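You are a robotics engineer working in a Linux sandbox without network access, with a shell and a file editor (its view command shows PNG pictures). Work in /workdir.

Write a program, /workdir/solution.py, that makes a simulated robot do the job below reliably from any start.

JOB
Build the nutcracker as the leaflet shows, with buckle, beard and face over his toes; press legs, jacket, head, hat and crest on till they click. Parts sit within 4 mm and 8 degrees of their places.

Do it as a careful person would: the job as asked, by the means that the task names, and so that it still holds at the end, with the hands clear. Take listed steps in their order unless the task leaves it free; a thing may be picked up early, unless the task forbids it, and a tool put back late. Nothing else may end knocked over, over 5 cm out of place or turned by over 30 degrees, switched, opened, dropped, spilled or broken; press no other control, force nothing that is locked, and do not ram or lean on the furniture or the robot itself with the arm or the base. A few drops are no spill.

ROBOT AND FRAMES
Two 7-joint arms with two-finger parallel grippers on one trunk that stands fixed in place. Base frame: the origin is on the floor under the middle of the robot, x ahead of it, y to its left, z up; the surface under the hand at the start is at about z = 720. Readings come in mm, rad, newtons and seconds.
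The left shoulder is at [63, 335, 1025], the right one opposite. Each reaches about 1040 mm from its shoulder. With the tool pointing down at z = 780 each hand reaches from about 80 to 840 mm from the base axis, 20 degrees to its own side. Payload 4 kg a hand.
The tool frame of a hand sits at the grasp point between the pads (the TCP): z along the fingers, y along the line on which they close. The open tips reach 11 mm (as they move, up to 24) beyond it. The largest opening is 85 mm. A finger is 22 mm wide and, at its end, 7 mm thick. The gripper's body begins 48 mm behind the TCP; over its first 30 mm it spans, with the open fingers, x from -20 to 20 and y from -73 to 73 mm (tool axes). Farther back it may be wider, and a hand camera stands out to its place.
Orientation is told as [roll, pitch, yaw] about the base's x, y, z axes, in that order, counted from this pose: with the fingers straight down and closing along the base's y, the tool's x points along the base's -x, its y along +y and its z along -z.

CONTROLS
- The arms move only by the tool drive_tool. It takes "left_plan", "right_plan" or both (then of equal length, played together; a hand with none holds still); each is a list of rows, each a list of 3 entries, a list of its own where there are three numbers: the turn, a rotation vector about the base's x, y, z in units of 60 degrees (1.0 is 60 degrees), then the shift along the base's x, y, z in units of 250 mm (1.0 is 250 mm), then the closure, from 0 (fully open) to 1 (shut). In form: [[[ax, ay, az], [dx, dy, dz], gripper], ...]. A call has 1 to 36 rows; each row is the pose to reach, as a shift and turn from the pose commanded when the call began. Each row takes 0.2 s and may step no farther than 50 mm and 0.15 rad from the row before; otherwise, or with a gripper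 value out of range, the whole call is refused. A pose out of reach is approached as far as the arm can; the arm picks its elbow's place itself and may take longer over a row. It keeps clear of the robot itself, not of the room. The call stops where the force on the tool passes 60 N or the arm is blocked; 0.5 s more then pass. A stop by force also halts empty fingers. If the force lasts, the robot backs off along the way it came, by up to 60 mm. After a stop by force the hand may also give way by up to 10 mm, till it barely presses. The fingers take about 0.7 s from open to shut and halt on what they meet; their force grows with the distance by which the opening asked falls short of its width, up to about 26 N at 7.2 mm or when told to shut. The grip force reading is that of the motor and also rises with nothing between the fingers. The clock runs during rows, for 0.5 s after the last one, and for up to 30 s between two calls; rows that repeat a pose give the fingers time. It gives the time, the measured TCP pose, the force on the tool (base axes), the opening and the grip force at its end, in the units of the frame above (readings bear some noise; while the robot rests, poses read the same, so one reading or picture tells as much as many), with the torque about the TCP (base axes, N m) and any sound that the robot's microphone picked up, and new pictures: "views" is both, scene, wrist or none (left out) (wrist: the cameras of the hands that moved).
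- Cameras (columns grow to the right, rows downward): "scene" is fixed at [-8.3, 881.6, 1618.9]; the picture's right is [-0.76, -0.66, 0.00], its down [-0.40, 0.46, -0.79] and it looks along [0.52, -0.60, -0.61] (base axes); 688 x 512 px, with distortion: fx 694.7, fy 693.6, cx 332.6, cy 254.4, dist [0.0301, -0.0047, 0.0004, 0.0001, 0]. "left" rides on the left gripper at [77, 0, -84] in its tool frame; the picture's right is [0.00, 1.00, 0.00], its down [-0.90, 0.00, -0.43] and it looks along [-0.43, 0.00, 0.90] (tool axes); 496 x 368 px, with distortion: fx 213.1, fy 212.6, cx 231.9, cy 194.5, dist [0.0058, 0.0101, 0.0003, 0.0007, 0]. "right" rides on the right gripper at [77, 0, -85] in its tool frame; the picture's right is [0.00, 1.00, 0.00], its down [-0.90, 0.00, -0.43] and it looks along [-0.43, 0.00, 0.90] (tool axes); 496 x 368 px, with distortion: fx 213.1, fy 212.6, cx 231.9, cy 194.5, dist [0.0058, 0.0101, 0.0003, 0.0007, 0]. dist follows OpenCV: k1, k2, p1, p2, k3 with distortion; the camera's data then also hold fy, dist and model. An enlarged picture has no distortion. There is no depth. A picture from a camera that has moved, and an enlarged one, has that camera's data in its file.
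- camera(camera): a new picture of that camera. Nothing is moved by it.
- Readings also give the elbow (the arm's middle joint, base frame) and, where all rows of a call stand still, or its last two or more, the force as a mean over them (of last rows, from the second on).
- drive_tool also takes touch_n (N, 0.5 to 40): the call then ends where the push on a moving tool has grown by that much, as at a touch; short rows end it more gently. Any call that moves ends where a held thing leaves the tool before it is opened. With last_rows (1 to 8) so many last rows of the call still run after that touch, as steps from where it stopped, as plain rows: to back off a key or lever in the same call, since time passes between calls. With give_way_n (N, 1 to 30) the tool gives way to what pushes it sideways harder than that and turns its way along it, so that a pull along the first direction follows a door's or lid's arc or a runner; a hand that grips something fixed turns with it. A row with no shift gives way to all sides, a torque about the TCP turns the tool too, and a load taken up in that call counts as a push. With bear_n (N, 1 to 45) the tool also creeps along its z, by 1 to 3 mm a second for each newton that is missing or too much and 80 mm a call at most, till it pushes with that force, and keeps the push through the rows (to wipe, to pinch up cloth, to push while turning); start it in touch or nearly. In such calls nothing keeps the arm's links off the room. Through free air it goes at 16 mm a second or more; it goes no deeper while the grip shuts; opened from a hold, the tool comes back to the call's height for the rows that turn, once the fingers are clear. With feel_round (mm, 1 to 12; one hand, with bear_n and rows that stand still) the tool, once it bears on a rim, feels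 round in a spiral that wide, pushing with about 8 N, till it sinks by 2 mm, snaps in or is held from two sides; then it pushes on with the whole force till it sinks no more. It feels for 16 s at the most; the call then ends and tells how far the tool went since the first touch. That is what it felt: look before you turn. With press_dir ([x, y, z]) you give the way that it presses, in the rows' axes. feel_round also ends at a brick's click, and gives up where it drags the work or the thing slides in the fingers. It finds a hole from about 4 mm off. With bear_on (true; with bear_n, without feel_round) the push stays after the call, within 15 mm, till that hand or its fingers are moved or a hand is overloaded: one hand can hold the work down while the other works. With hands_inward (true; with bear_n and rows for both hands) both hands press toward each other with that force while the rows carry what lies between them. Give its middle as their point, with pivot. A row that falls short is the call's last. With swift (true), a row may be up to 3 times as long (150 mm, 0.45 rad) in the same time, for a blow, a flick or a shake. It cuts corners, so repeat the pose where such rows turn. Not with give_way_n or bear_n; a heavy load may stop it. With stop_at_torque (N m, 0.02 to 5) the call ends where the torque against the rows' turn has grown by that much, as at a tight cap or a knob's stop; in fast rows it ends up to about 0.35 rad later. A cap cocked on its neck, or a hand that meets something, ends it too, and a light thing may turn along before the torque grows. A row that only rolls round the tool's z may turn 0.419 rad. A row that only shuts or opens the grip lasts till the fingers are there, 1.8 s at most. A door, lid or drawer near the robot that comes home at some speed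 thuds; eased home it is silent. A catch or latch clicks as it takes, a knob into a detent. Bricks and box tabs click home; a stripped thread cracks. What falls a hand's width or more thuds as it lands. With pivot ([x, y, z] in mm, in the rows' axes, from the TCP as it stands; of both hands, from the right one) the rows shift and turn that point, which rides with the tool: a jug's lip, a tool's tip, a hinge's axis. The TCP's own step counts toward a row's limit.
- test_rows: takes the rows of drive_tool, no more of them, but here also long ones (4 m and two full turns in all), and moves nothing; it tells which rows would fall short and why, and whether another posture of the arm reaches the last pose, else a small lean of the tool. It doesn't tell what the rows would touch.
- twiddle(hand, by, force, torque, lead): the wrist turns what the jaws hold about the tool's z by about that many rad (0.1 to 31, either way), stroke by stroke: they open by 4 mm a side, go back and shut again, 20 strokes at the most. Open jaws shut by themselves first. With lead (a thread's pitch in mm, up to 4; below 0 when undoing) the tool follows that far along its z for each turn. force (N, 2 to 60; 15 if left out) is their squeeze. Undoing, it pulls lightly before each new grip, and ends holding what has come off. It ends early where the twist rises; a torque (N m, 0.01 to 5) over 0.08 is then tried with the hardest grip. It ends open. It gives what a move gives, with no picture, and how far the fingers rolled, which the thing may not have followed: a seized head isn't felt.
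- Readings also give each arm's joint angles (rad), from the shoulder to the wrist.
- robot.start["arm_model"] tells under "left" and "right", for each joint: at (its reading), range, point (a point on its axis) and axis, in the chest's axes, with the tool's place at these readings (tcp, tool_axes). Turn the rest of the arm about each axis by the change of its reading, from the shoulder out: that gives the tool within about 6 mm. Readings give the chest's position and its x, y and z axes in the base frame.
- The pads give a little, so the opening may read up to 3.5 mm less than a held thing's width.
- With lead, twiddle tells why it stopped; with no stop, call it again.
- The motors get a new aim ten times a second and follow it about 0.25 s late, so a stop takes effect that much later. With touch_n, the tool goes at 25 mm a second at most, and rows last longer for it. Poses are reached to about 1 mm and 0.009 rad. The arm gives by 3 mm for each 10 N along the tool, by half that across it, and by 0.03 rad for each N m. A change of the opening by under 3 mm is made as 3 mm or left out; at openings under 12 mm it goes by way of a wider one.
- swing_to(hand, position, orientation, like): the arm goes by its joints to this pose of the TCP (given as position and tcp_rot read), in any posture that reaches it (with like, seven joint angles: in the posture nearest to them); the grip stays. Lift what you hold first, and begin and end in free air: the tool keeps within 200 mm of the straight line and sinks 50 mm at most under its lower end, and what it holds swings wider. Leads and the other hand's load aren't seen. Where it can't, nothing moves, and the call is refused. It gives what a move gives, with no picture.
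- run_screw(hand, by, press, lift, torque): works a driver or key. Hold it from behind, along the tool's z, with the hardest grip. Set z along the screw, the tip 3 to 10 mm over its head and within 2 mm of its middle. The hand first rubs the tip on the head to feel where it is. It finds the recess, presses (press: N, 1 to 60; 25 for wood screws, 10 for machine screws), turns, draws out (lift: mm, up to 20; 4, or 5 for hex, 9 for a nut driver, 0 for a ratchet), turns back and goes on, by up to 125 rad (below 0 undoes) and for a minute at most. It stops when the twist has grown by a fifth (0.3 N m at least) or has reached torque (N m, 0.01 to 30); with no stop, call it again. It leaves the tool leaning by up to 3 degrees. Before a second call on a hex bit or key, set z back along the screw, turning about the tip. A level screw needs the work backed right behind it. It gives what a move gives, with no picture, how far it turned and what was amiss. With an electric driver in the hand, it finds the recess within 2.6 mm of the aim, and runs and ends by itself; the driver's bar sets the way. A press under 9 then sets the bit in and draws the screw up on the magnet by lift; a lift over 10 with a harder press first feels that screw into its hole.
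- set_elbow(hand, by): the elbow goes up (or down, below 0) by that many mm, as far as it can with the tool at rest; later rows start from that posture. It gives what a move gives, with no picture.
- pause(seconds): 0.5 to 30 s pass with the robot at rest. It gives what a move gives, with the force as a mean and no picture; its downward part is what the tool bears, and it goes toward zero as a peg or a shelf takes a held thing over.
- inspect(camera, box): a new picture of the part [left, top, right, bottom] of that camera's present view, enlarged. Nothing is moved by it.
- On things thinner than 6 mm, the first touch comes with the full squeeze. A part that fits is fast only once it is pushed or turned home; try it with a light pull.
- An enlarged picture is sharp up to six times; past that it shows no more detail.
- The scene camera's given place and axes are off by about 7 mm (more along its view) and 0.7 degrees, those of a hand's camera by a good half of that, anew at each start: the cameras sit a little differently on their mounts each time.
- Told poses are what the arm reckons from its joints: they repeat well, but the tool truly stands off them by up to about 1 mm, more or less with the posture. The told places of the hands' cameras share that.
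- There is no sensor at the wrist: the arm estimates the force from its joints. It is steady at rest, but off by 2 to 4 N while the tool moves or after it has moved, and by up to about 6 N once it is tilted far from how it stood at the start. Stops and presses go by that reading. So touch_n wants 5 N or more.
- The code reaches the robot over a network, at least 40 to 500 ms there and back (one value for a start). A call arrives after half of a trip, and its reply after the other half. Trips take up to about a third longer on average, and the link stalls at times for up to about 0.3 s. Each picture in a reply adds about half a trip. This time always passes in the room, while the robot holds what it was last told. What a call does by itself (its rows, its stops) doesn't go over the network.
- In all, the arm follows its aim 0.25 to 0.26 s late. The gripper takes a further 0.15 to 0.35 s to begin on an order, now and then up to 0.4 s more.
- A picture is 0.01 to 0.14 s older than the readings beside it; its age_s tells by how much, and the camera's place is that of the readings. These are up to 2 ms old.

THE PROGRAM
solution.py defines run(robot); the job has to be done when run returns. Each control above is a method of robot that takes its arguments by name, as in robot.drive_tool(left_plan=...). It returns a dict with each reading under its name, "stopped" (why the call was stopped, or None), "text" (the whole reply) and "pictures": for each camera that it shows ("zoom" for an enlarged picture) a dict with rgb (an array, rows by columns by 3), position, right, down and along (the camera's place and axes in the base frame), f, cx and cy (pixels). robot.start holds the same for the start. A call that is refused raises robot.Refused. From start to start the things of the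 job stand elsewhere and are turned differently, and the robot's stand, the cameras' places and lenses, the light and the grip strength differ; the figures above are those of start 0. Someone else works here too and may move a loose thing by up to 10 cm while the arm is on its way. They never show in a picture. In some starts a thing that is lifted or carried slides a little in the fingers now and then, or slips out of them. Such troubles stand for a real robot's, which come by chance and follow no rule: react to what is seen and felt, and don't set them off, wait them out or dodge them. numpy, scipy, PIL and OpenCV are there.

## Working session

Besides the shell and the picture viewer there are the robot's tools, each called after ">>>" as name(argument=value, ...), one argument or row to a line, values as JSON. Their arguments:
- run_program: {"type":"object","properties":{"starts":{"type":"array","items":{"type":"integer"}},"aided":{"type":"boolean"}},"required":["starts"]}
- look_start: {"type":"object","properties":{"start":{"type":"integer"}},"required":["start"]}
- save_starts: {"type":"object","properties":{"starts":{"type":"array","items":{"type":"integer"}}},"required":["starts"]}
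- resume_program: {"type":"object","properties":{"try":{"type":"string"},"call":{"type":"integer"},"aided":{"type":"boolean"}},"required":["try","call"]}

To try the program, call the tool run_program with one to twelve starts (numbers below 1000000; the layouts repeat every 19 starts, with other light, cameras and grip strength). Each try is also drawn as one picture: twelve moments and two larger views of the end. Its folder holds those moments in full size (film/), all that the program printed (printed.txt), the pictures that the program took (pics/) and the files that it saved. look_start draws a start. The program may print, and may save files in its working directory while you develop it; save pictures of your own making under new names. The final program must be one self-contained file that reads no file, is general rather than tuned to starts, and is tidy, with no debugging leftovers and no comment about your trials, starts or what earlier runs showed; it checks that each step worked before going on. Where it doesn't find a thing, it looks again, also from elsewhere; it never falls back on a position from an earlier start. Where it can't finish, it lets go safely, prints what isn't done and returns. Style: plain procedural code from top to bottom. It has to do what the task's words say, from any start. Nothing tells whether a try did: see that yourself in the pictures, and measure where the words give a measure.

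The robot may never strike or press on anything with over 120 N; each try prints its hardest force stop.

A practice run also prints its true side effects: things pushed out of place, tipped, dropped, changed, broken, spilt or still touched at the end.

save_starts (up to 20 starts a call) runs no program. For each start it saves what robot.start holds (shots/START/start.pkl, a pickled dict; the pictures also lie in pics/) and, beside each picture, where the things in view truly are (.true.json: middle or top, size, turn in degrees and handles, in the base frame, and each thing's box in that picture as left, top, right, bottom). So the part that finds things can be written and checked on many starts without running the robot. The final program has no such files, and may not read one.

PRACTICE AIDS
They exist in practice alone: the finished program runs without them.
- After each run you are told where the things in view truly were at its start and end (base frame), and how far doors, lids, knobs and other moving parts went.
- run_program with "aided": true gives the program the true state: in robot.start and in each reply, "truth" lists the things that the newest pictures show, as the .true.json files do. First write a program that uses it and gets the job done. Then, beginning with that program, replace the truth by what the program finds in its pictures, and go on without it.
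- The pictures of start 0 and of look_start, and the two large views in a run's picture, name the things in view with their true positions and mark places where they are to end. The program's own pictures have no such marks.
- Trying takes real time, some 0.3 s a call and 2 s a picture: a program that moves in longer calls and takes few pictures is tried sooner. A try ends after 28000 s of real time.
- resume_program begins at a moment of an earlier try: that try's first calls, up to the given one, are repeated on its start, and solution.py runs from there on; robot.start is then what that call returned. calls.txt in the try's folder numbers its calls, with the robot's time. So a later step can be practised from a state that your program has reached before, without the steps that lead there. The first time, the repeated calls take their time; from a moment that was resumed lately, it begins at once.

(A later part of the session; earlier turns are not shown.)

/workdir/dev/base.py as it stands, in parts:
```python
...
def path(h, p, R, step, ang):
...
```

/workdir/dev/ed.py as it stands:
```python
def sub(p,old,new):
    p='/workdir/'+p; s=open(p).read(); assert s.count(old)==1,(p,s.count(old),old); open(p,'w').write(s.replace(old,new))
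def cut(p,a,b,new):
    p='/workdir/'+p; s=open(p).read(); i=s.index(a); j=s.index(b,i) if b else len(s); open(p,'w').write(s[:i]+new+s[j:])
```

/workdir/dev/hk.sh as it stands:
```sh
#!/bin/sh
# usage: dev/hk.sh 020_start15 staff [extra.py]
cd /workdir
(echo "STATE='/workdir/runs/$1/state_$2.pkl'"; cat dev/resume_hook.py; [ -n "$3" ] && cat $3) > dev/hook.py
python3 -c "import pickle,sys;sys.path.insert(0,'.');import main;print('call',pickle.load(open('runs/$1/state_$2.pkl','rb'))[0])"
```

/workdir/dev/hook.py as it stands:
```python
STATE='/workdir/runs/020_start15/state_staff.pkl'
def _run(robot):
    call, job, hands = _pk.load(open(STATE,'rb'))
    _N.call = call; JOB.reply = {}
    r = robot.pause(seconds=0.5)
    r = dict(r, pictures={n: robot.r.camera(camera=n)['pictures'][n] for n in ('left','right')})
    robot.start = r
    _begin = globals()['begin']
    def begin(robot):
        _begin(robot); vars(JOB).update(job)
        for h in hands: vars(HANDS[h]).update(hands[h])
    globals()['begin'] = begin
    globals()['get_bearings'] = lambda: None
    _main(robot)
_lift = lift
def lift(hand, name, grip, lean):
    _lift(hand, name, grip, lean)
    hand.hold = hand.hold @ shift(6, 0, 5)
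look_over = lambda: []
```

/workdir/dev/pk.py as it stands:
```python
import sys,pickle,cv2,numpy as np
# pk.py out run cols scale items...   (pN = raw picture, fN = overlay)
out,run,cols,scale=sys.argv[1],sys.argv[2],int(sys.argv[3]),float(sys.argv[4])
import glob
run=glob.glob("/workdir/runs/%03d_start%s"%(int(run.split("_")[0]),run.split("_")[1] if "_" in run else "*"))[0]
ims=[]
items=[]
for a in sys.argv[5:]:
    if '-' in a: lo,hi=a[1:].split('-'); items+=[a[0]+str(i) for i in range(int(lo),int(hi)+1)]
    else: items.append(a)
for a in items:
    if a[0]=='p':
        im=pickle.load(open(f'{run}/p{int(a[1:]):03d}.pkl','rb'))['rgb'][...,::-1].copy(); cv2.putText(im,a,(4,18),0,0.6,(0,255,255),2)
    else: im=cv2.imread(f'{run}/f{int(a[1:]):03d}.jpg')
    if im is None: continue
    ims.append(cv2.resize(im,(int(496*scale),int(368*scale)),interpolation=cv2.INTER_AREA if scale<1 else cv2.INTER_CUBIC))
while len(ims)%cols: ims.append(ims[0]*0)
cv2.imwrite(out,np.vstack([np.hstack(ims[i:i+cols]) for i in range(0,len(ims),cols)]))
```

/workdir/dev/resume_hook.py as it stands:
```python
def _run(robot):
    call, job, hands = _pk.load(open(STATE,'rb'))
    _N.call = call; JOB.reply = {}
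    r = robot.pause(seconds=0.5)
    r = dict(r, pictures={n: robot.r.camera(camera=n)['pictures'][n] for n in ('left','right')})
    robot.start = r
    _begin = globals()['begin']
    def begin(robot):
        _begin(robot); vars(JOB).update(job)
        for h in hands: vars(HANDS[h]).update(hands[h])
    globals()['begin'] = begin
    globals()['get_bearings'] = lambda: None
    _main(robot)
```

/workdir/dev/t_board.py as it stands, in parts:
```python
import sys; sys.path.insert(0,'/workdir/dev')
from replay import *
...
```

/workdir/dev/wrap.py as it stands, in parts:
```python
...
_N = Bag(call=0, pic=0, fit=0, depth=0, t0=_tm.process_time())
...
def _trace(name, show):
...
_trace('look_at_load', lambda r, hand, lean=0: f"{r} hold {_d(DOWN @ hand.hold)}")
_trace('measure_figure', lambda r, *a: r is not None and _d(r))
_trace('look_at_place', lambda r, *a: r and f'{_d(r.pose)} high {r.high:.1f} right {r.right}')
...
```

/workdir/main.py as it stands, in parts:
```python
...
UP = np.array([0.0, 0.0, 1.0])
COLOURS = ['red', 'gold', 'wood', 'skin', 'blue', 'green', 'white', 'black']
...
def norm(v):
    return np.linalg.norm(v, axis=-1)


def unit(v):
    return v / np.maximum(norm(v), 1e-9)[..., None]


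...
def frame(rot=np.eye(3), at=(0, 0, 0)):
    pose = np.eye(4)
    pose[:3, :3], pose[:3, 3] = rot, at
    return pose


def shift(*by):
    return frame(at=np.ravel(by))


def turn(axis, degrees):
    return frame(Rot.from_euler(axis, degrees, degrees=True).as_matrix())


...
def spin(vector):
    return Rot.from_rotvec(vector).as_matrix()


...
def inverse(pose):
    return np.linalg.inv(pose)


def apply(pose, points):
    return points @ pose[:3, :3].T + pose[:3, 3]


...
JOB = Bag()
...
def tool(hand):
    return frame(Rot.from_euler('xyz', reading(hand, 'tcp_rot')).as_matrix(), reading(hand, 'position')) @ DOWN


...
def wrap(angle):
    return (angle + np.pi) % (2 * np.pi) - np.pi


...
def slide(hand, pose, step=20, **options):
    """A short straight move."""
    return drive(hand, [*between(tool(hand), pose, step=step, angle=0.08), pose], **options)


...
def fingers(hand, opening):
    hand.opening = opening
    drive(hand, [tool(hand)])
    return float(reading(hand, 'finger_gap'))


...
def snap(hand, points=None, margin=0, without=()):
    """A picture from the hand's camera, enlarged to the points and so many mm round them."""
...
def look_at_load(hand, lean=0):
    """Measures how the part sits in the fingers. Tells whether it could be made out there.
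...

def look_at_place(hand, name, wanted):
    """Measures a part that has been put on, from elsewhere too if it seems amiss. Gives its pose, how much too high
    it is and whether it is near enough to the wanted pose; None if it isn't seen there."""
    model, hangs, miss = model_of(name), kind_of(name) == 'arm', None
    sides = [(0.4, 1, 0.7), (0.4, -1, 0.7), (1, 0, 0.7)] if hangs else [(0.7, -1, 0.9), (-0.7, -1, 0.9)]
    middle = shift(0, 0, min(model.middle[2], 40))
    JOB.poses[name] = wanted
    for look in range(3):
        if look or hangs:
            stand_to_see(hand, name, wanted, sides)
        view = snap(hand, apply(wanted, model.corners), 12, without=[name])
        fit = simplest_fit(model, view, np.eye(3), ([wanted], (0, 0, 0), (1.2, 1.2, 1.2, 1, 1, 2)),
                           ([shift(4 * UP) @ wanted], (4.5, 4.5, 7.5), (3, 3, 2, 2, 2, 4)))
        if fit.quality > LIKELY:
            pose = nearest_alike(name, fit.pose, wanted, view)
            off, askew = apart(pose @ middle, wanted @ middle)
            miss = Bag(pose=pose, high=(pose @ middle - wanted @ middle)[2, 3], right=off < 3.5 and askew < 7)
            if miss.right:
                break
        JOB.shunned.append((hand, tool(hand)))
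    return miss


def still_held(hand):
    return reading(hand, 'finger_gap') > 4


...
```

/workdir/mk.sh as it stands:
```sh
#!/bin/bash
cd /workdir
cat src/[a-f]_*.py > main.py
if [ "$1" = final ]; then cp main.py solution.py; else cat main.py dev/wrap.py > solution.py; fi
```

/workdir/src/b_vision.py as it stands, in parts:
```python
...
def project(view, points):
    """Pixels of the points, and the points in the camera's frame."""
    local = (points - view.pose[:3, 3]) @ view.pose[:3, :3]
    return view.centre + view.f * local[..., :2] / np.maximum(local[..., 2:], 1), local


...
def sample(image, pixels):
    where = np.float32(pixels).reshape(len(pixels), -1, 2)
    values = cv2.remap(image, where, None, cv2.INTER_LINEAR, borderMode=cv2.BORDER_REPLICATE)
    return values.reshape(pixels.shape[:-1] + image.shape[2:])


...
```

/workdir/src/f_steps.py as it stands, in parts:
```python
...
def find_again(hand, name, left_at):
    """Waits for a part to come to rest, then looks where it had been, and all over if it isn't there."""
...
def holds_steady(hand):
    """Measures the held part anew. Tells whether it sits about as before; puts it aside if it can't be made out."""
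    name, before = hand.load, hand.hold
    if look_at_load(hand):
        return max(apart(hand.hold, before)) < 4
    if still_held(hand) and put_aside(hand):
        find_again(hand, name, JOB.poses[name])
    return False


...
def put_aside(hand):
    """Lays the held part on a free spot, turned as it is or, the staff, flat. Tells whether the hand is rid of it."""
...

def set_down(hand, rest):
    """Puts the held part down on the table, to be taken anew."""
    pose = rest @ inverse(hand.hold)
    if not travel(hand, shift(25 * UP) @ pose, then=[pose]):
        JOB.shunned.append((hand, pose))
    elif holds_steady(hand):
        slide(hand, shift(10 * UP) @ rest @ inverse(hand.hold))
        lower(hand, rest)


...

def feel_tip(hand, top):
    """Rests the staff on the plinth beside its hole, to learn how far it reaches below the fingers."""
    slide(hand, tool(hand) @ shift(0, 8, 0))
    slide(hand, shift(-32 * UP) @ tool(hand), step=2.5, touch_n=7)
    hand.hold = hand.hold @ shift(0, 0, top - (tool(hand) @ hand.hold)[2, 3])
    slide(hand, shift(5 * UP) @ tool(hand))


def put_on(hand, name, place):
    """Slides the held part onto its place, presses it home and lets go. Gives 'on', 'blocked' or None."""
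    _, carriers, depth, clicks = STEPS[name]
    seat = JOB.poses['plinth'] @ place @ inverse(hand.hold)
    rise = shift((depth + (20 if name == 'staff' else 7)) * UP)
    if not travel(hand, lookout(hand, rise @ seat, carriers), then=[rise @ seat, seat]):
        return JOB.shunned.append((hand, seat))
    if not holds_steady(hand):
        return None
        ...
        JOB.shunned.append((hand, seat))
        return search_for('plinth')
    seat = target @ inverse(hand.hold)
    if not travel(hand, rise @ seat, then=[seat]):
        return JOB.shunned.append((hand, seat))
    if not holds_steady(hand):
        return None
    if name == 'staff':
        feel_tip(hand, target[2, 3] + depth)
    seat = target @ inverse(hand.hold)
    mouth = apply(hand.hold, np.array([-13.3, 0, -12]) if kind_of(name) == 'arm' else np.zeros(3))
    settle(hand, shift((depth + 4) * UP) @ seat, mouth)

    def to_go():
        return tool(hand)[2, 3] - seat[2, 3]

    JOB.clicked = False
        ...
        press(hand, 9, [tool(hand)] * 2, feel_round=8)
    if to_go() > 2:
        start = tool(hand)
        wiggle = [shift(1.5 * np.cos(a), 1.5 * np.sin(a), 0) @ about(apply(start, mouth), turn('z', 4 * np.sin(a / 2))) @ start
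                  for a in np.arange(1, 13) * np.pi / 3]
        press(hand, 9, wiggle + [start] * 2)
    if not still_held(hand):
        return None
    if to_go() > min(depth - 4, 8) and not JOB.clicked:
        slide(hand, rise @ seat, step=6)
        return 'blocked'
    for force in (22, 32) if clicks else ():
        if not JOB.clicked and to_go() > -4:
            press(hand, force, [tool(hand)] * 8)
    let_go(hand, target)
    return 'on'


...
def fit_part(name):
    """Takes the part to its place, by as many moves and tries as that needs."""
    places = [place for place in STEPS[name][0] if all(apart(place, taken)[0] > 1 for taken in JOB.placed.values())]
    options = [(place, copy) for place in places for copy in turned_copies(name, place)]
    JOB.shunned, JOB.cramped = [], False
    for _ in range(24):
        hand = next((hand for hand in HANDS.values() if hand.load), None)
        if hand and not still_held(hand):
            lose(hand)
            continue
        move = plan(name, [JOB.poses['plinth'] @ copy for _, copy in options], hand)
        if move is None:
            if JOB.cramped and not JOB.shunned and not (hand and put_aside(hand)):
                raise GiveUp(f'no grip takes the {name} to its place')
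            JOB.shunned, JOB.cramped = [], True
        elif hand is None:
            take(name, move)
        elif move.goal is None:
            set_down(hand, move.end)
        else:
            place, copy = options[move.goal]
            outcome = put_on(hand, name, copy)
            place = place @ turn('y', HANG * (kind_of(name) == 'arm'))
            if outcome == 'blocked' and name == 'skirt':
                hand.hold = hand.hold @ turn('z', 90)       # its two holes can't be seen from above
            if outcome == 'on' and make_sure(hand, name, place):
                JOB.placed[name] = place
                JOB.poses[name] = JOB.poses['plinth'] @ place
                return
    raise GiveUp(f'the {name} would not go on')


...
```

>>> resume_program(
  try="020_start15",
  call=324,
  aided=true,
)

```text
start 15: the program ran to its end; ended at 591 s after 33 calls; force stops 0; side effects: none; picture: runs/025_start15/film.png
truly, at the start (base frame, mm): nutcracker plinth middle [627.0, 18.0, 738.0], turned -117.0 degrees; coat skirt middle [765.0, -437.0, 746.0], turned 30.0 degrees; buckled belt middle [786.0, 368.0, 746.0], turned -106.0 degrees; sleeved arm middle [833.0, 275.0, 795.0], turned -106.0 degrees; sleeved arm middle [851.0, 336.0, 795.0], turned 74.0 degrees; parade staff middle [728.0, 380.0, 810.0], turned -106.0 degrees; booted leg middle [672.0, 292.0, 780.0], turned -106.0 degrees; booted leg middle [729.0, 275.0, 780.0], turned -106.0 degrees; braided jacket middle [586.0, -237.0, 747.0], turned 119.0 degrees; painted head middle [683.0, -338.0, 746.0], turned -18.0 degrees; tall hat middle [634.0, -120.0, 744.0], turned -62.0 degrees; hat crest middle [704.0, -118.0, 729.0], turned -76.0 degrees; nutcracker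 parts board middle [770.0, 326.0, 775.0], turned -106.0 degrees
truly, at the end (base frame, mm): nutcracker plinth middle [627.0, 17.0, 738.0], turned -117.0 degrees; coat skirt middle [628.0, 18.0, 838.0], turned 63.0 degrees; buckled belt middle [627.0, 18.0, 846.0], turned -117.0 degrees; sleeved arm middle [642.0, 46.0, 874.0], turned 63.0 degrees; parade staff middle [624.0, 72.0, 812.0], turned -143.0 degrees; booted leg middle [634.0, 30.0, 784.0], turned -148.0 degrees; braided jacket middle [632.0, 16.0, 890.0], turned -117.0 degrees; painted head middle [625.0, 19.0, 944.0], turned -116.0 degrees; tall hat middle [628.0, 18.0, 984.0], turned -75.0 degrees; hat crest middle [628.0, 18.0, 1013.0], turned -82.0 degrees
The nutcracker is built.
```

```bash
cd /workdir && grep -A60 'measure_figure' runs/025_start15/log.txt | grep -v 'holds_steady\|travel\|look_at_load' | sed 's/ j \[[^]]*\]//' | cut -c1-420 | head -36
```

```text
[338 t554 c4]   = measure_figure [623.9  71.6 725.8][   0.    -0.2 -102.1]
[340 t554 c4]    . drive l 9  [628.1  89.6 838.9] F [-2.  -0.6  1.4] gap 8.7 
[341 t558 c4]   . drive l 2  [635.7  88.1 839. ] F [-1.2 -0.6  0.9] gap 8.7 
[342 t559 c4]   . drive l 14 {'touch_n': 7} [635.6  88.4 823.7] F [ 0.2 -0.2  2.9] gap 8.7 ["stopped in row 9 (left hand): the force on the tool changed by as much as was asked; the commanded pose now lies on the row's line, as far along as the tool got"]
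[343 t561 c4]   . drive l 2  [635.5  88.6 828.8] F [-0.4  0.3  0.2] gap 8.7 
[344 t562 c4]   . drive l 2  [627.7  89.1 828.2] F [ 0.6 -0.6  0.4] gap 8.7 
[345 t564 c4]   . drive l 2  [628.   89.8 826.5] F [-0.5 -1.1  2. ] gap 8.7 
[346 t565 c4]   . drive l 10 {'touch_n': 8} [628.1  89.9 823.7] F [-0.8 -0.1  2. ] gap 8.7 ["stopped in row 5 (left hand): the force on the tool changed by as much as was asked; the commanded pose now lies on the row's line, as far along as the tool got"]
[347 t566 c4]   . drive l 2 {'bear_n': 9, 'feel_round': 8} [625.3  90.6 812.1] F [ 0.7 -1.3  2.2] gap 8.7 ['the left tool went since the first touch: [-2.9, 0.5, -11.8]', 'stopped in row 2 (left hand): it sank and bears again, or is held from two sides; the commanded pose is now the measured one']
[348 t578 c4]   . drive l 14 {'bear_n': 9} [625.4  90.1 810.8] F [-1.3 -1.4  7.4] gap 8.7 
[349 t581 c4]   . drive l 1  [625.4  89.9 810.7] F [-0.7 -1.5  1.1] gap 22.8 
[350 t583 c4]   . drive l 7  [634.1 141.3 846.7] F [-0.7 -1.1 -0.1] gap 22.8 
[350 t585 c4]  < put_on on
[350 t585 c4]  > make_sure left staff
[351 t585 c4]    = locate f5 p5 staff q0.91 e0.87 c0.97 n1 [624.9  74.8 725.9][  -0.2    0.4 -118.1] ERR [ 0.9  2.1 -0.6] yaw -0 tilt 0/0
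[351 t585 c4]   = look_at_place [624.9  74.8 725.9][  -0.2    0.4 -117.1] high -0.3 right True
[351 t585 c4]  < make_sure True
The nutcracker is built.
[351 t585 c4] > park left
[353 t585 c4]   . drive l 9  [ 429.6  600.1 1000.5] F [ 0.5 -1.1  0.6] gap 22.8 
[353 t589 c4] > park right
[355 t589 c4]   . drive r 3  [ 430.1 -599.9 1000.5] F [-1.   1.4 -0.9] gap 33.1 
```

```bash
cd /workdir && python3 - <<'E'
import sys; sys.path.insert(0,'/workdir/dev')
from ed import *
F='src/f_steps.py'
sub(F,"""    if still_held(hand) and put_aside(hand):
        find_again(hand, name, JOB.poses[name])
    return False
""","""    start_over(hand)
    return False
""")
sub(F,"""    name, before = hand.load, hand.hold
    if look_at_load(hand):""","""    before = hand.hold
    if look_at_load(hand):""")
sub(F,'''def set_down(hand, rest):''','''def start_over(hand):
    """Puts the held part aside and finds it there, so that it can be taken anew. Tells whether it did."""
    name = hand.load
    if not still_held(hand) or not put_aside(hand):
        return False
    find_again(hand, name, JOB.poses[name])
    return True


def set_down(hand, rest):''')
sub(F,"not (hand and put_aside(hand)):","not (hand and start_over(hand)):")
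sub(F,"""    JOB.shunned, JOB.cramped = [], False
    for _ in range(24):""","""    JOB.shunned, JOB.cramped, blocks = [], False, 0
    for _ in range(24):""")
sub(F,"""            if outcome == 'blocked' and name == 'skirt':
                hand.hold = hand.hold @ turn('z', 90)       # its two holes can't be seen from above
""","""            blocks += outcome == 'blocked'
            if outcome == 'blocked' and name == 'skirt':
                hand.hold = hand.hold @ turn('z', 90)       # its two holes can't be seen from above
            if outcome == 'blocked' and blocks % 3 == 0:
                start_over(hand)
""")
E
./mk.sh; cat > /tmp/x.py <<'E'
_lift = lift
def lift(hand, name, grip, lean):
    _lift(hand, name, grip, lean)
    if not getattr(_N,'once',0): hand.hold = hand.hold @ shift(-15, 0, 0)
    _N.once = 1
look_over = lambda: []
E
dev/hk.sh 020_start15 staff /tmp/x.py
```

```text
call 324
```

>>> resume_program(
  try="020_start15",
  call=324,
  aided=true,
)

```text
start 15: the program ran to its end; ended at 796 s after 131 calls; force stops 0; side effects: nc staff on the floor; picture: runs/026_start15/film.png
truly, at the start (base frame, mm): nutcracker plinth middle [627.0, 18.0, 738.0], turned -117.0 degrees; coat skirt middle [765.0, -437.0, 746.0], turned 30.0 degrees; buckled belt middle [786.0, 368.0, 746.0], turned -106.0 degrees; sleeved arm middle [833.0, 275.0, 795.0], turned -106.0 degrees; sleeved arm middle [851.0, 336.0, 795.0], turned 74.0 degrees; parade staff middle [728.0, 380.0, 810.0], turned -106.0 degrees; booted leg middle [672.0, 292.0, 780.0], turned -106.0 degrees; booted leg middle [729.0, 275.0, 780.0], turned -106.0 degrees; braided jacket middle [586.0, -237.0, 747.0], turned 119.0 degrees; painted head middle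 [683.0, -338.0, 746.0], turned -18.0 degrees; tall hat middle [634.0, -120.0, 744.0], turned -62.0 degrees; hat crest middle [704.0, -118.0, 729.0], turned -76.0 degrees; nutcracker parts board middle [770.0, 326.0, 775.0], turned -106.0 degrees
truly, at the end (base frame, mm): nutcracker plinth middle [620.0, 12.0, 738.0], turned -112.0 degrees; parade staff middle [282.0, -44.0, 7.0], turned -109.0 degrees; booted leg middle [614.0, -1.0, 784.0], turned 174.0 degrees; tall hat middle [619.0, 11.0, 984.0], turned -70.0 degrees; hat crest middle [618.0, 11.0, 1014.0], turned -77.0 degrees
Stopped: the staff is nowhere to be seen. Not done: staff.
```

```bash
cd /workdir && grep  'feel_round\|put_\|plan \|locate\|look_at_place\|heard\|search' runs/026_start15/log.txt | sed 's/ j \[[^]]*\]//; s/  */ /g' | cut -c1-300 | head -60
```

```text
[325 t532 c2] = plan staff left w8.8 lean0 tilt 50 at [722.1 388.7 804.2] goal 2 end [619.8 72.3 728.3][ 0. 0. -83.]
[328 t537 c2] = locate f1 p1 board q0.76 e0.78 c0.73 n3 [776.9 323.2 719.4][ -0.1 -0. -105.9] ERR [ 1. -0.9 -0.8] yaw 0 tilt 0/0
[329 t537 c2] = locate f2 p2 staff q0.90 e0.87 c0.94 n3 [736.5 373.8 724.6][ -1.6 0.2 -63.7] ERR [ 1.9 -2.4 -0.9] yaw 0 tilt 2/2
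[331 t542 c2] = locate f3 p3 staff q0.96 e0.98 c0.70 n3 [735.2 375.2 724.5][ -1.5 -0. -61.5] ERR [ 0.2 -0.7 -1.1] yaw -0 tilt 2/2
[333 t546 c3] = plan None
[333 t546 c4] = plan staff left w8.7 lean0 tilt 50 at [622.1 70.4 807.8] goal 5 end [619.8 72.3 728.3][ 0. 0. -38.]
[333 t546 c4] > put_on left staff
[338 t556 c5] = locate f4 p4 plinth+ q0.81 e0.78 c0.86 n5 [626.7 17.8 720.3][ -0.1 0. -117. ] ERR [-0.2 0.8 0.8] yaw -0 tilt 0/0
[346 t569 c6] . drive l 2 {'bear_n': 9, 'feel_round': 8} [620.9 77.1 822.3] F [-2.1 -4.2 8.6] gap 8.7 ['the left tool went since the first touch: [-3.7, 7.2, -0.6]']
[348 t591 c6] < put_on blocked
[348 t591 c6] = plan staff left w8.7 lean0 tilt 50 at [625.4 70.4 805.9] goal 5 end [623.2 72.4 726.8][ 0. 0. -42.]
[348 t591 c6] > put_on left staff
[351 t595 c7] = locate f5 p5 plinth+ q0.77 e0.73 c0.83 n5 [625.1 16.4 720. ][ -0. 0.1 -115.3] ERR [ 0.1 0.3 -0.5] yaw 1 tilt 0/0
[359 t607 c8] . drive l 2 {'bear_n': 9, 'feel_round': 8} [619.2 76.4 821.2] F [-1.2 -4. 7.6] gap 8.7 ['the left tool went since the first touch: [-3.4, 7.3, -0.6]']
[361 t630 c8] < put_on blocked
[361 t630 c8] = plan staff left w8.7 lean0 tilt 50 at [622.2 68.9 805.1] goal 5 end [619.9 70.8 726.5][ 0. 0. -40.3]
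[361 t630 c8] > put_on left staff
[364 t634 c9] = locate f6 p6 plinth+ q0.76 e0.71 c0.83 n5 [623.5 15. 719.8][ -0. 0. -113.9] ERR [ 0.5 -0. -0.7] yaw 0 tilt 0/0
[373 t647 c10] . drive l 2 {'bear_n': 9, 'feel_round': 8} [612.7 66.9 820.7] F [ 5. -1.8 9.3] gap 8.7 ['the left tool went since the first touch: [-6.5, -0.7, -0.6]']
[375 t669 c10] < put_on blocked
[375 t669 c10] > put_aside left
[375 t669 c13] < put_aside False
[375 t669 c13] = plan staff left w8.7 lean0 tilt 50 at [619.2 67.5 804.2] goal 5 end [616.9 69.3 726.3][ 0. 0. -38.9]
[375 t669 c13] > put_on left staff
[378 t676 c14] = locate f7 p7 plinth+ q0.77 e0.73 c0.83 n5 [621.1 13.1 719.7][ 0. 0.1 -112.5] ERR [ 0.1 -1. 0.2] yaw 1 tilt 0/0
[386 t688 c14] . drive l 2 {'bear_n': 9, 'feel_round': 8} [608.2 67.2 820.1] F [ 1.7 -5.2 7.8] gap 8.7 ['the left tool went since the first touch: [-6.6, 1.5, -0.6]']
[388 t711 c14] < put_on blocked
[388 t711 c15] = plan staff left w8.7 lean0 tilt 50 at [613.6 64.2 803.8] goal 2 end [613.2 67.2 726.2][ 0. 0. -82.5]
[388 t711 c15] > put_on left staff
[391 t716 c16] = locate f8 p8 plinth+ q0.78 e0.70 c0.92 n5 [619.8 12.2 719.7][ -0.1 0. -111.6] ERR [-0.1 0.2 0.2] yaw 0 tilt 0/0
[401 t734 c16] < put_on on
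[402 t734 c16] = locate f9 p9 staff q0.29 e0.32 c0.25 n1 [611.6 66.6 725.6][ 0.6 0.5 -111.7] ERR [ 13.4 -95.8 -40.9] yaw 0 tilt 1/28
[402 t734 c16] = locate f10 p9 staff q0.30 e0.27 c0.36 n1 [614.3 74.7 721.8][ 0.2 0.3 -111.5] ERR [ 16.8 -87.6 -44.7] yaw 0 tilt 0/28
[405 t737 c16] = locate f11 p10 staff q0.22 e0.22 c0.22 n1 [610.5 66.3 726.3][ -0.3 -0.3 -111.5] ERR [ 76. -190.5 83.8] yaw 0 tilt 0/88
[405 t737 c17] = locate f12 p10 staff q0.23 e0.23 c0.24 n1 [609.7 68.6 730.8][ -0.9 0.4 -111.2] ERR [ 75.7 -189.5 88.3] yaw -0 tilt 1/88
[410 t746 c17] = locate f13 p11 staff q0.25 e0.17 c0.43 n1 [611.2 66.8 726.3][ 0. -0.1 -111.5] ERR [329.2 110.9 804.8] yaw -0 tilt 0/88
[410 t746 c17] = locate f14 p11 staff q0.32 e0.24 c0.48 n1 [608.7 70.3 722.7][ 0.9 -0.3 -111.2] ERR [325.5 115.2 801.1] yaw -0 tilt 1/88
[410 t746 c17] = look_at_place None
[410 t746 c20] = plan staff left w8.8 lean0 tilt 50 at [609.5 77.6 805.9] goal 2 end [611.1 66.2 726.2][ 0. 0. -81.6]
[414 t756 c20] = locate f15 p12 staff q0.36 e0.31 c0.44 n3 [623.6 80.2 725.6][ 0.8 0.3 -86.3] ERR [340.5 123.8 804.1] yaw -0 tilt 1/88
[414 t756 c21] = locate f16 p12 staff q0.44 e0.41 c0.49 n75 [565.2 0.7 748.1]zyz[66. 87.8 -0.9] ERR [317.9 122.8 744.3] yaw -0 tilt 88/88
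[414 t756 c21] > search_for staff
[434 t779 c22] = locate f17 p18 staff+ q0.39 e0.33 c0.49 n73 [ 529.4 -209.7 727.2]zyz[89.8 90.1 2.7] ERR [247.7 -80.2 720. ] yaw -0 tilt 90/88
[440 t784 c23] = locate f18 p20 staff+ q0.00 e0.00 c0.00 n73 [ 390. -825.2 725.1]zyz[35. 88.5 -0. ] ERR [ 178. -732.2 720.3] yaw 0 tilt 88/88
[441 t784 c23] = locate f19 p21 staff+ q0.39 e0.69 c0.17 n73 [ 520. -567.4 725.7]zyz[ 89.6 88.8 -14.8] ERR [ 238.6 -437.9 720.4] yaw -0 tilt 89/88
[442 t784 c23] = locate f20 p22 staff+ q0.34 e0.70 c0.11 n73 [ 518.7 -569. 723.9]zyz[88.7 87.8 10.6] ERR [ 238.6 -439.6 720.2] yaw -0 tilt 88/88
[443 t784 c23] = locate f21 p23 staff+ q0.24 e0.38 c0.12 n73 [ 475.3 -784.4 726.1]zyz[ 89.4 89.2 -26.3] ERR [ 194.2 -654.9 720.3] yaw 0 tilt 89/88
```

```bash
cd /workdir && sed -n 1,62p src/b_vision.py; grep -A12 'locate f8 ' runs/026_start15/log.txt | grep drive | sed 's/ j \[[^]]*\]//; s/  */ /g' | cut -c1-200;  grep '^\[39[4-9]\|^\[40[01]' runs/026_start15/log.txt | grep drive | sed 's/ j \[[^]]*\]//; s/  */ /g' | cut -c1-160
```

```text
def merged(members):
    """One model from several, given as (model, pose) pairs."""
    whole = Bag(solids=[solid for model, pose in members for solid in moved_solids(model.solids, pose)])
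    for key in ('edge', 'skin', 'corners'):
        setattr(whole, key, np.vstack([apply(pose, getattr(model, key)) for model, pose in members]))
    for key in ('along', 'left', 'right', 'normal'):
        setattr(whole, key, np.vstack([getattr(model, key) @ pose[:3, :3].T for model, pose in members]))
    for key in ('sharp', 'colour'):
        setattr(whole, key, np.concatenate([getattr(model, key) for model, _ in members]))
    whole.middle = (whole.corners.min(0) + whole.corners.max(0)) / 2
    return whole


def moved_solids(solids, pose):
    turned_normals = [planes[:, :3] @ pose[:3, :3].T for planes in solids]
    return [np.c_[normals, planes[:, 3] + normals @ pose[:3, 3]] for normals, planes in zip(turned_normals, solids)]


def firm_pieces(kind):
    """The pieces that bear on things; the head's hair gives."""
    return SHAPES[kind][kind == 'head':]


def lying(kind, roll):
    """The poses in which a part can lie along x on the plane z = 0, rolled by so many degrees; the most level first."""
    model, corners = MODELS[kind], np.vstack([rings.reshape(-1, 3) for _, rings in firm_pieces(kind)])
    pitches = np.arange(-20, 80, 0.5)
    poses = [turn('y', 90 + pitch) @ turn('z', roll) for pitch in pitches]
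    heights = np.array([-apply(pose, corners - model.skin.mean(0))[:, 2].min() for pose in poses])
    steady = [i for i in np.flatnonzero(heights == minimum_filter(heights, 25)) if 0 < i < len(poses) - 1]
    return [shift(*-apply(poses[i], model.middle * UP)[:2], -apply(poses[i], corners)[:, 2].min()) @ poses[i]
            for i in sorted(steady, key=lambda i: abs(pitches[i]))]


# ---------------------------------------------------------------- fitting shapes to pictures

def likeness(rgb):
    """How well each pixel agrees with each of the COLOURS, from 0 to 1."""
    hue, sat, val = cv2.split(cv2.cvtColor(np.float32(rgb / 255), cv2.COLOR_RGB2HSV))
    hue = (hue + 60) % 360 - 60

    def band(a, b, c, d):
        return ramp(hue, a, b) * ramp(hue, d, c)

    return np.float32(np.dstack([
        band(-35, -15, 10, 20) * ramp(sat, 0.15, 0.35),
        band(22, 32, 56, 72) * ramp(sat, 0.15, 0.42) * ramp(val, 0.08, 0.2),
        band(12, 25, 55, 80) * ramp(sat, 0.06, 0.16) * ramp(val, 0.15, 0.35),
        band(2, 12, 40, 60) * ramp(sat + 0.1 * ramp(val, 0.7, 0.95), 0.12, 0.22) * ramp(sat, 0.72, 0.55) * ramp(val, 0.1, 0.35),
        band(190, 210, 240, 265) * ramp(sat, 0.13, 0.3),
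        band(75, 115, 175, 200) * ramp(sat, 0.04, 0.12),
        ramp(sat, 0.4, 0.2) * ramp(val, 0.1, 0.42),
        ramp(sat * val, 0.17, 0.07) * (1 - 0.5 * ramp(val, 0.35, 0.7))]))


def view_of(picture, eye_error, gain):
    axes = Rot.from_matrix(np.c_[picture['right'], picture['down'], picture['along']]).as_matrix()
    told = frame(axes, picture['position'])
    rgb = cv2.GaussianBlur(np.float32(picture['rgb']), (0, 0), 0.8)
    return Bag(told=told, pose=told @ eye_error, f=picture['f'], centre=np.array([picture['cx'], picture['cy']]),
[393 t716 c16] . drive l 10 [611.8 63.3 841.1] F [-1.2 1. 1.1] gap 8.7 
[394 t720 c16] . drive l 2 [619. 64.9 841.8] F [-3.8 1.3 0.6] gap 8.7 
[395 t720 c16] . drive l 14 {'touch_n': 7} [620.1 66.1 835.1] F [-0.7 1.6 0.6] gap 8.7 ["stopped in row 6 (left hand): the force on the tool changed by as much as was asked; the commanded pose now lie
[396 t722 c16] . drive l 2 [619.7 64.5 839.8] F [ 1.1 0.9 -1.3] gap 8.7 
[397 t724 c16] . drive l 2 [611.2 63.7 838.5] F [ 0.9 0.3 -0.2] gap 8.7 
[398 t725 c16] . drive l 10 {'touch_n': 8} [611.6 64.9 832. ] F [-0.3 2.3 2.3] gap 8.7 ["stopped in row 6 (left hand): the force on the tool changed by as much as was asked; the commanded pose now lie
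[399 t726 c16] . drive l 14 {'bear_n': 9} [611.9 64.8 820.4] F [0.5 3.4 7. ] gap 8.7 
[394 t720 c16] . drive l 2 [619. 64.9 841.8] F [-3.8 1.3 0.6] gap 8.7 
[395 t720 c16] . drive l 14 {'touch_n': 7} [620.1 66.1 835.1] F [-0.7 1.6 0.6] gap 8.7 ["stopped in row 6 (left hand): the force on the tool changed by as much 
[396 t722 c16] . drive l 2 [619.7 64.5 839.8] F [ 1.1 0.9 -1.3] gap 8.7 
[397 t724 c16] . drive l 2 [611.2 63.7 838.5] F [ 0.9 0.3 -0.2] gap 8.7 
[398 t725 c16] . drive l 10 {'touch_n': 8} [611.6 64.9 832. ] F [-0.3 2.3 2.3] gap 8.7 ["stopped in row 6 (left hand): the force on the tool changed by as much 
[399 t726 c16] . drive l 14 {'bear_n': 9} [611.9 64.8 820.4] F [0.5 3.4 7. ] gap 8.7 
[400 t730 c16] . drive l 1 [611.9 64.8 820.5] F [0.7 0.8 1.2] gap 17.7 
[401 t732 c16] . drive l 7 [603.6 112.9 858.8] F [ 0.2 -0.4 0.8] gap 17.7 
```

```bash
cd /workdir && grep -n "^COLOURS" src/*.py && python3 - <<'E'
import sys; sys.path.insert(0,'/workdir/dev')
from ed import *
C,D,P,F=['src/'+n+'.py' for n in ('c_arm','d_look','e_plan','f_steps')]
sub(D,'''def look_at_place(hand, name, wanted):''','''def look_at_foot(hand, expected):
    """Where the held staff meets the top of the plinth, looked for in front of and behind the expected point."""
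    away = unit((expected - apply(tool(hand), hand.mount[:3, 3])) * [1, 1, 0])
    spots = expected + np.arange(-26, 18, 0.25)[:, None] * away
    view = snap(hand, spots, 6)
    white = np.mean([sample(view.like[..., COLOURS.index('white')] * (1 - view.like[..., COLOURS.index('green')]),
                            project(view, spots + aside * np.cross(away, UP))[0]) for aside in (-1, 0, 1)], axis=0)
    return spots[np.argmax(np.cumsum(0.3 - white))] + 4.4 * away


def look_at_place(hand, name, wanted):''')
cut(F,'def feel_tip(hand, top):','def put_on(hand','''def find_tip(hand, top):
    """Rests the staff on the plinth beside its hole, to learn just where its tip is under the fingers."""
    slide(hand, tool(hand) @ shift(0, 8, 0))
    slide(hand, shift(-32 * UP) @ tool(hand), step=2.5, touch_n=7)
    held = tool(hand) @ hand.hold
    foot = look_at_foot(hand, np.r_[held[:2, 3], top])
    lean = np.cross(held[:3, 2], unit(apply(held, 80 * UP) - foot))
    hand.hold = inverse(tool(hand)) @ frame(spin(lean) @ held[:3, :3], foot)
    slide(hand, shift(5 * UP) @ tool(hand))


''')
sub(F,"feel_tip(hand, target[2, 3] + depth)","find_tip(hand, target[2, 3] + depth)")
sub(F,"""    if to_go() > min(depth - 4, 8) and not JOB.clicked:
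""","""    opening = apply(target, depth * UP)
    if (to_go() > min(depth - 4, 8) and not JOB.clicked) or (name == 'staff' and norm(look_at_foot(hand, opening) - opening) > 4):
""")
sub('dev/wrap.py',"_trace('measure_figure'","_trace('look_at_foot', lambda r, hand, e: f'p{_N.pic} {r} exp {e} d {r - e}')\n_trace('measure_figure'")
E
./mk.sh; cat > /tmp/x.py <<'E'
_lift = lift
def lift(hand, name, grip, lean):
    _lift(hand, name, grip, lean)
    hand.hold = hand.hold @ shift(7, 0, 0)
look_over = lambda: []
E
dev/hk.sh 020_start15 staff /tmp/x.py; sed -n 62,72p src/b_vision.py; grep -n "def sample" -A5 src/b_vision.py
```

```text
src/a_shapes.py:16:COLOURS = ['red', 'gold', 'wood', 'skin', 'blue', 'green', 'white', 'black']
call 324
    return Bag(told=told, pose=told @ eye_error, f=picture['f'], centre=np.array([picture['cx'], picture['cy']]),
               size=np.array(rgb.shape[1::-1]), rgb=rgb, tone=12 * np.sqrt(rgb + 6), like=likeness(rgb / gain), blockers=[])


def project(view, points):
    """Pixels of the points, and the points in the camera's frame."""
    local = (points - view.pose[:3, 3]) @ view.pose[:3, :3]
    return view.centre + view.f * local[..., :2] / np.maximum(local[..., 2:], 1), local


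def in_picture(view, points):
77:def sample(image, pixels):
78-    where = np.float32(pixels).reshape(len(pixels), -1, 2)
79-    values = cv2.remap(image, where, None, cv2.INTER_LINEAR, borderMode=cv2.BORDER_REPLICATE)
80-    return values.reshape(pixels.shape[:-1] + image.shape[2:])
81-
82-
```

>>> resume_program(
  try="020_start15",
  call=324,
  aided=true,
)

```text
start 15: the program ran to its end; ended at 587 s after 39 calls; force stops 0; side effects: none; picture: runs/027_start15/film.png
truly, at the start (base frame, mm): nutcracker plinth middle [627.0, 18.0, 738.0], turned -117.0 degrees; coat skirt middle [765.0, -437.0, 746.0], turned 30.0 degrees; buckled belt middle [786.0, 368.0, 746.0], turned -106.0 degrees; sleeved arm middle [833.0, 275.0, 795.0], turned -106.0 degrees; sleeved arm middle [851.0, 336.0, 795.0], turned 74.0 degrees; parade staff middle [728.0, 380.0, 810.0], turned -106.0 degrees; booted leg middle [672.0, 292.0, 780.0], turned -106.0 degrees; booted leg middle [729.0, 275.0, 780.0], turned -106.0 degrees; braided jacket middle [586.0, -237.0, 747.0], turned 119.0 degrees; painted head middle [683.0, -338.0, 746.0], turned -18.0 degrees; tall hat middle [634.0, -120.0, 744.0], turned -62.0 degrees; hat crest middle [704.0, -118.0, 729.0], turned -76.0 degrees; nutcracker parts board middle [770.0, 326.0, 775.0], turned -106.0 degrees
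truly, at the end (base frame, mm): nutcracker plinth middle [627.0, 17.0, 738.0], turned -117.0 degrees; coat skirt middle [628.0, 18.0, 838.0], turned 63.0 degrees; buckled belt middle [627.0, 18.0, 846.0], turned -117.0 degrees; sleeved arm middle [613.0, -10.0, 874.0], turned -117.0 degrees; sleeved arm middle [642.0, 46.0, 874.0], turned 63.0 degrees; parade staff middle [624.0, 69.0, 813.0], turned -134.0 degrees; booted leg middle [621.0, 5.0, 784.0], turned 169.0 degrees; booted leg middle [634.0, 30.0, 784.0], turned -148.0 degrees; braided jacket middle [632.0, 16.0, 890.0], turned -117.0 degrees; tall hat middle [628.0, 18.0, 984.0], turned -75.0 degrees; hat crest middle [628.0, 18.0, 1013.0], turned -82.0 degrees
The nutcracker is built.
```

```bash
cd /workdir && grep  'feel_round\|put_\|plan \|look_at_foot\|look_at_place\|heard\|search\|touch_n\|bear_n' runs/027_start15/log.txt | sed 's/ j \[[^]]*\]//; s/  */ /g' | cut -c1-150 | head -40; dev/hk.sh 020_start10 staff
```

```text
[325 t532 c2] = plan staff left w8.8 lean0 tilt 50 at [722.1 388.7 804.2] goal 2 end [619.8 72.3 728.3][ 0. 0. -83.]
[330 t537 c2] . drive l 17 {'touch_n': 10} [729.3 386.2 804. ] F [ 1.7 -0.6 1.3] gap 22.8 
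[333 t546 c3] = plan staff left w8.7 lean0 tilt 50 at [617.5 90.3 808.1] goal 2 end [619.8 72.3 728.3][ 0. 0. -83.]
[333 t546 c3] > put_on left staff
[342 t558 c4] . drive l 14 {'touch_n': 7} [631.8 90.9 823.1] F [-0.3 0.6 1.9] gap 8.7 ["stopped in row 12 (left hand): the force on the tool changed b
[343 t561 c4] = look_at_foot p5 [632.3 79.1 743.7] exp [632.6 72.7 743.7] d [-0.4 6.3 0. ]
[346 t564 c4] . drive l 11 {'touch_n': 8} [622.9 88. 807.2] F [-0.7 -1.6 7.6] gap 8.7 
[347 t567 c4] . drive l 14 {'bear_n': 9} [622.9 88.1 804.9] F [-0.6 -2.2 6.1] gap 8.7 
[348 t570 c4] = look_at_foot p6 [624. 73.3 743.7] exp [624. 71.9 743.7] d [-0.1 1.3 0. ]
[350 t575 c4] < put_on on
[357 t582 c5] = look_at_place [623.9 73.5 727.5][ 0.5 0.9 -117.5] high 1.2 right True
call 397
```

>>> resume_program(
  try="020_start10",
  call=397,
  aided=true,
)

```text
start 10: the program crashed; ended at 963 s after 106 calls; force stops 0; side effects: nc staff is still touched; picture: runs/028_start10/film.png
truly, at the start (base frame, mm): nutcracker plinth middle [646.0, 93.0, 738.0], turned 68.0 degrees; coat skirt middle [570.0, -130.0, 746.0], turned -141.0 degrees; buckled belt middle [691.0, 488.0, 746.0], turned -92.0 degrees; sleeved arm middle [759.0, 409.0, 795.0], turned -92.0 degrees; sleeved arm middle [762.0, 472.0, 795.0], turned 88.0 degrees; parade staff middle [632.0, 485.0, 810.0], turned -92.0 degrees; booted leg middle [598.0, 386.0, 780.0], turned -92.0 degrees; booted leg middle [658.0, 384.0, 780.0], turned -92.0 degrees; braided jacket middle [874.0, -242.0, 747.0], turned -126.0 degrees; painted head middle [668.0, -250.0, 746.0], turned -44.0 degrees; tall hat middle [681.0, -75.0, 744.0], turned 28.0 degrees; hat crest middle [806.0, -181.0, 729.0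], turned 100.0 degrees; nutcracker parts board middle [686.0, 443.0, 775.0], turned -92.0 degrees
truly, at the end (base frame, mm): nutcracker plinth middle [644.0, 92.0, 738.0], turned 65.0 degrees; coat skirt middle [734.0, 51.0, 753.0], turned -163.0 degrees; buckled belt middle [736.0, 43.0, 752.0], turned 17.0 degrees; sleeved arm middle [773.0, 23.0, 737.0], turned 16.0 degrees; sleeved arm middle [717.0, 6.0, 767.0], turned -166.0 degrees; parade staff middle [418.0, -600.0, 976.0], turned -61.0 degrees; booted leg middle [650.0, 105.0, 784.0], turned 155.0 degrees; booted leg middle [638.0, 79.0, 784.0], turned -99.0 degrees; braided jacket middle [751.0, 1.0, 758.0], turned 17.0 degrees; painted head middle [763.0, -53.0, 749.0], turned 20.0 degrees; tall hat middle [777.0, -91.0, 749.0], turned 20.0 degrees; hat crest middle [786.0, -119.0, 746.0], turned -166.0 degrees; nutcracker parts board middle [686.0, 443.0, 775.0], turned -92.0 degrees

Traceback (most recent call last):
  File "solution.py", line 1829, in run
    _run(_Rec(robot))
    ~~~~^^^^^^^^^^^^^
  File "<string>", line 14, in _run
  File "solution.py", line 1724, in run
    fit_part(name)
    ~~~~~~~~^^^^^^
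  File "solution.py", line 1821, in fit_part
    return _fit_part(name)
  File "solution.py", line 1774, in g
    try: r = f(*a, **k)
             ~^^^^^^^^^
  File "solution.py", line 1691, in fit_part
    outcome = put_on(hand, name, copy)
  File "solution.py", line 1774, in g
    try: r = f(*a, **k)
             ~^^^^^^^^^
  File "solution.py", line 1599, in put_on
    return search_for('plinth')
  File "solution.py", line 1774, in g
    try: r = f(*a, **k)
             ~^^^^^^^^^
  File "solution.py", line 965, in search_for
    view = overview(hand, y, x, tilt)
  File "solution.py", line 953, in overview
    if clearance(hand, pose[None], 85, obstacles(hand.load), hand.load is not None)[0] > 15 and travel(hand, pose):
                                                                                                ~~~~~~^^^^^^^^^^^^
  File "solution.py", line 1774, in g
    try: r = f(*a, **k)
             ~^^^^^^^^^
  File "solution.py", line 747, in travel
    park(other)
    ~~~~^^^^^^^
  File "solution.py", line 1774, in g
    try: r = f(*a, **k)
             ~^^^^^^^^^
  File "solution.py", line 775, in park
    JOB.reply = JOB.robot.swing_to(hand=hand.name, position=pose[:3, 3].tolist(), orientation=angles.tolist(),
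                ~~~~~~~~~~~~~~~~~~^^^^^^^^^^^^^^^^^^^^^^^^^^^^^^^^^^^^^^^^^^^^^^^^^^^^^^^^^^^^^^^^^^^^^^^^^^^^
  File "solution.py", line 1752, in call
    try: r = getattr(self.r, k)(**kw)
             ~~~~~~~~~~~~~~~~~~^^^^^^
Refused: it found no way there; nothing moved
```

```bash
cd /workdir && grep  'feel_round\|put_\|plan \|look_at_foot\|look_at_place\|heard\|search\|touch_n\|bear_n' runs/028_start10/log.txt | sed 's/ j \[[^]]*\]//; s/  */ /g' | cut -c1-150 | head -40; grep -A12 'put_on on' runs/027_start15/log.txt | grep locate | cut -c1-200; dev/hk.sh 020_start5 staff
```

```text
[398 t740 c7] = plan staff left w8.8 lean0 tilt 50 at [630.3 498.2 805.9] goal 23 end [653.8 40.7 727.4][ 0. 0. 52.5]
[403 t751 c7] . drive l 17 {'touch_n': 10} [629.5 497.6 805.4] F [ 1. -1.3 -1. ] gap 23.0 
[406 t760 c8] = plan staff left w9.0 lean0 tilt 50 at [645.6 30. 808.9] goal 23 end [653.8 40.7 727.4][ 0. 0. 52.5]
[406 t760 c8] > put_on left staff
[416 t782 c11] . drive l 14 {'touch_n': 7} [640.7 32.3 825.1] F [-2.2 -0.4 3. ] gap 9.0 ["stopped in row 12 (left hand): the force on the tool changed
[417 t785 c11] = look_at_foot p5 [651.8 46.7 743.9] exp [648.8 42.8 743.9] d [3. 3.9 0. ]
[420 t788 c11] . drive l 10 {'touch_n': 8} [645.3 27.8 825.8] F [-1.2 -0.3 2.9] gap 9.0 ["stopped in row 5 (left hand): the force on the tool changed 
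[421 t790 c11] . drive l 2 {'bear_n': 9, 'feel_round': 8} [648.4 32.1 808.4] F [-0.3 0.4 3.7] gap 9.0 ['the left tool went since the first touch: [3.0
[422 t802 c11] = look_at_foot p6 [659.1 43.3 743.9] exp [654.7 37.7 743.9] d [4.4 5.6 0. ]
[423 t805 c11] < put_on blocked
[423 t805 c11] = plan staff left w9.0 lean0 tilt 47 at [646.8 27.1 808.2] goal 23 end [655. 37.7 726.1][ 0. 0. 52.3]
[423 t805 c11] > put_on left staff
[430 t814 c13] . drive l 14 {'touch_n': 7} [638.5 32.6 825.8] F [-0.8 0.3 2.5] gap 9.0 ["stopped in row 12 (left hand): the force on the tool changed 
[431 t817 c13] = look_at_foot p8 [644.1 39.1 744.2] exp [646.9 42.7 744.2] d [-2.8 -3.6 0. ]
[434 t820 c13] . drive l 10 {'touch_n': 8} [645.6 28.8 807.9] F [0.1 2.7 4.7] gap 9.0 
[435 t823 c13] = look_at_foot p9 [658.7 44. 744.2] exp [653.6 37.6 744.2] d [5. 6.4 0. ]
[436 t825 c13] < put_on blocked
[436 t825 c14] = plan staff left w9.0 lean0 tilt 50 at [645.4 26.9 807.4] goal 23 end [653.7 37.5 726.5][ 0. 0. 51.8]
[436 t825 c14] > put_on left staff
[443 t834 c16] . drive l 14 {'touch_n': 7} [638.3 32.5 825. ] F [-2.5 1. 2.9] gap 9.0 ["stopped in row 11 (left hand): the force on the tool changed b
[444 t837 c16] = look_at_foot p11 [653.9 51.9 743.9] exp [646.7 42.8 743.9] d [7.3 9.1 0. ]
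[447 t840 c16] . drive l 10 {'touch_n': 8} [644.2 27.4 826.2] F [-0.9 1.2 2.1] gap 9.0 ["stopped in row 5 (left hand): the force on the tool changed b
[448 t842 c16] . drive l 2 {'bear_n': 9, 'feel_round': 8} [640.3 19.3 801.4] F [-0.6 0.8 2.6] gap 9.0 ['the left tool went since the first touch: [-4.
[449 t853 c16] = look_at_foot p12 [639.2 20.1 743.9] exp [652.5 37.2 743.9] d [-13.3 -17.1 0. ]
[450 t856 c16] < put_on blocked
[450 t856 c16] > put_aside left
[452 t856 c20] . drive l 29 [593.3 -51.1 782.2] F [ 0.2 0.4 -1.6] gap 9.0 ['heard: thud']
[453 t867 c20] . drive l 15 {'touch_n': 7} [594.3 -52.7 744.3] F [-1.7 -0.8 3.4] gap 9.0 
[455 t875 c20] < put_aside True
[457 t878 c23] = plan staff right w8.8 lean0 tilt 3 at [604.9 -41.5 749.2] goal 14 end [652.7 37.3 726. ][ 0. 0. -83.7]
[463 t890 c25] . drive r 17 {'touch_n': 10} [603.6 -42.3 748.1] F [ 0.1 -0.1 -0.2] gap 22.6 
[468 t902 c25] = plan staff right w9.0 lean0 tilt 90 at [655. 17. 825.9] goal 14 end [652.7 37.3 726. ][ 0. 0. -83.7]
[468 t902 c25] > put_on right staff
[471 t908 c26] > search_for plinth
[495 t947 c45] = plan staff right w9.0 lean0 tilt 90 at [642.2 20.3 826.4] goal 12 end [650.8 38.8 726.6][ 0. 0. -115.1]
[495 t947 c45] > put_on right staff
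[498 t956 c46] > search_for plinth
[351 t575 c4]    = locate f5 p7 staff q0.88 e0.84 c0.95 n1 [624.1  76.3 724.9][  -0.3    1.4 -114.6] ERR [-0.3  5.2 -2.6] yaw 0 tilt 1/2
[354 t578 c5]    = locate f6 p8 staff q0.81 e0.75 c0.93 n1 [624.4  73.3 727. ][   0.7    1.  -116.3] ERR [-1.2  3.4 -0.5] yaw -0 tilt 1/2
[354 t578 c5]    = locate f7 p8 staff q0.94 e0.92 c0.97 n1 [623.5  75.1 729.9][  -0.2    1.9 -114.3] ERR [-1.4  3.4  2.4] yaw -0 tilt 2/2
[357 t582 c5]    = locate f8 p9 staff q0.89 e0.85 c0.96 n1 [623.9  73.5 727.5][   0.6    0.9 -116.5] ERR [-1.5  3.6  0. ] yaw -0 tilt 1/2
call 341
```

```bash
cd /workdir && python3 dev/pk.py /tmp/a.png 28_10 3 1 p5 p6 p8 p9 p11 p12 && python3 dev/pk.py /tmp/b.png 27_15 3 1 p5 p6 && python3 -c "
import cv2,numpy as np
a,b=cv2.imread('/tmp/a.png'),cv2.imread('/tmp/b.png')
b=np.pad(b,((0,0),(0,a.shape[1]-b.shape[1]),(0,0)))
cv2.imwrite('/tmp/a.png',np.vstack([a,b]))"; grep '^\[449\|^\[45[0-5]' runs/028_start10/log.txt | sed 's/  */ /g' | cut -c1-260
```

```text
[449 t853 c16] = look_at_foot p12 [639.2 20.1 743.9] exp [652.5 37.2 743.9] d [-13.3 -17.1 0. ]
[450 t853 c16] . drive l 9 [644.7 27. 847.6] F [-0.6 -0.3 1.1] gap 9.0 j [1.1 1.2 0.7 1. 0.1 1.1 1.5] 
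[450 t856 c16] < put_on blocked
[450 t856 c16] > put_aside left
[450 t856 c17] = travel False left
[450 t856 c18] = travel False left
[450 t856 c20] = travel False left
[452 t856 c20] . drive l 29 [593.3 -51.1 782.2] F [ 0.2 0.4 -1.6] gap 9.0 j [ 0.3 1.4 0.2 0.6 -0.9 1.6 2.1] ['heard: thud']
[452 t867 c20] = travel True left
[453 t867 c20] . drive l 15 {'touch_n': 7} [594.3 -52.7 744.3] F [-1.7 -0.8 3.4] gap 9.0 j [ 0.3 1.5 0.2 0.5 -0.9 1.6 2.2] 
[454 t871 c20] . drive l 1 [594.4 -52.6 744.2] F [-0.2 0. -0.8] gap 23.8 j [ 0.3 1.5 0.2 0.5 -0.9 1.6 2.2] 
[455 t873 c20] . drive l 7 [615.7 -10.9 783.9] F [-0.5 -0.8 -0.9] gap 23.8 j [ 0.3 1.4 0.2 0.4 -0.9 1.7 2.1] 
[455 t875 c20] < put_aside True
```

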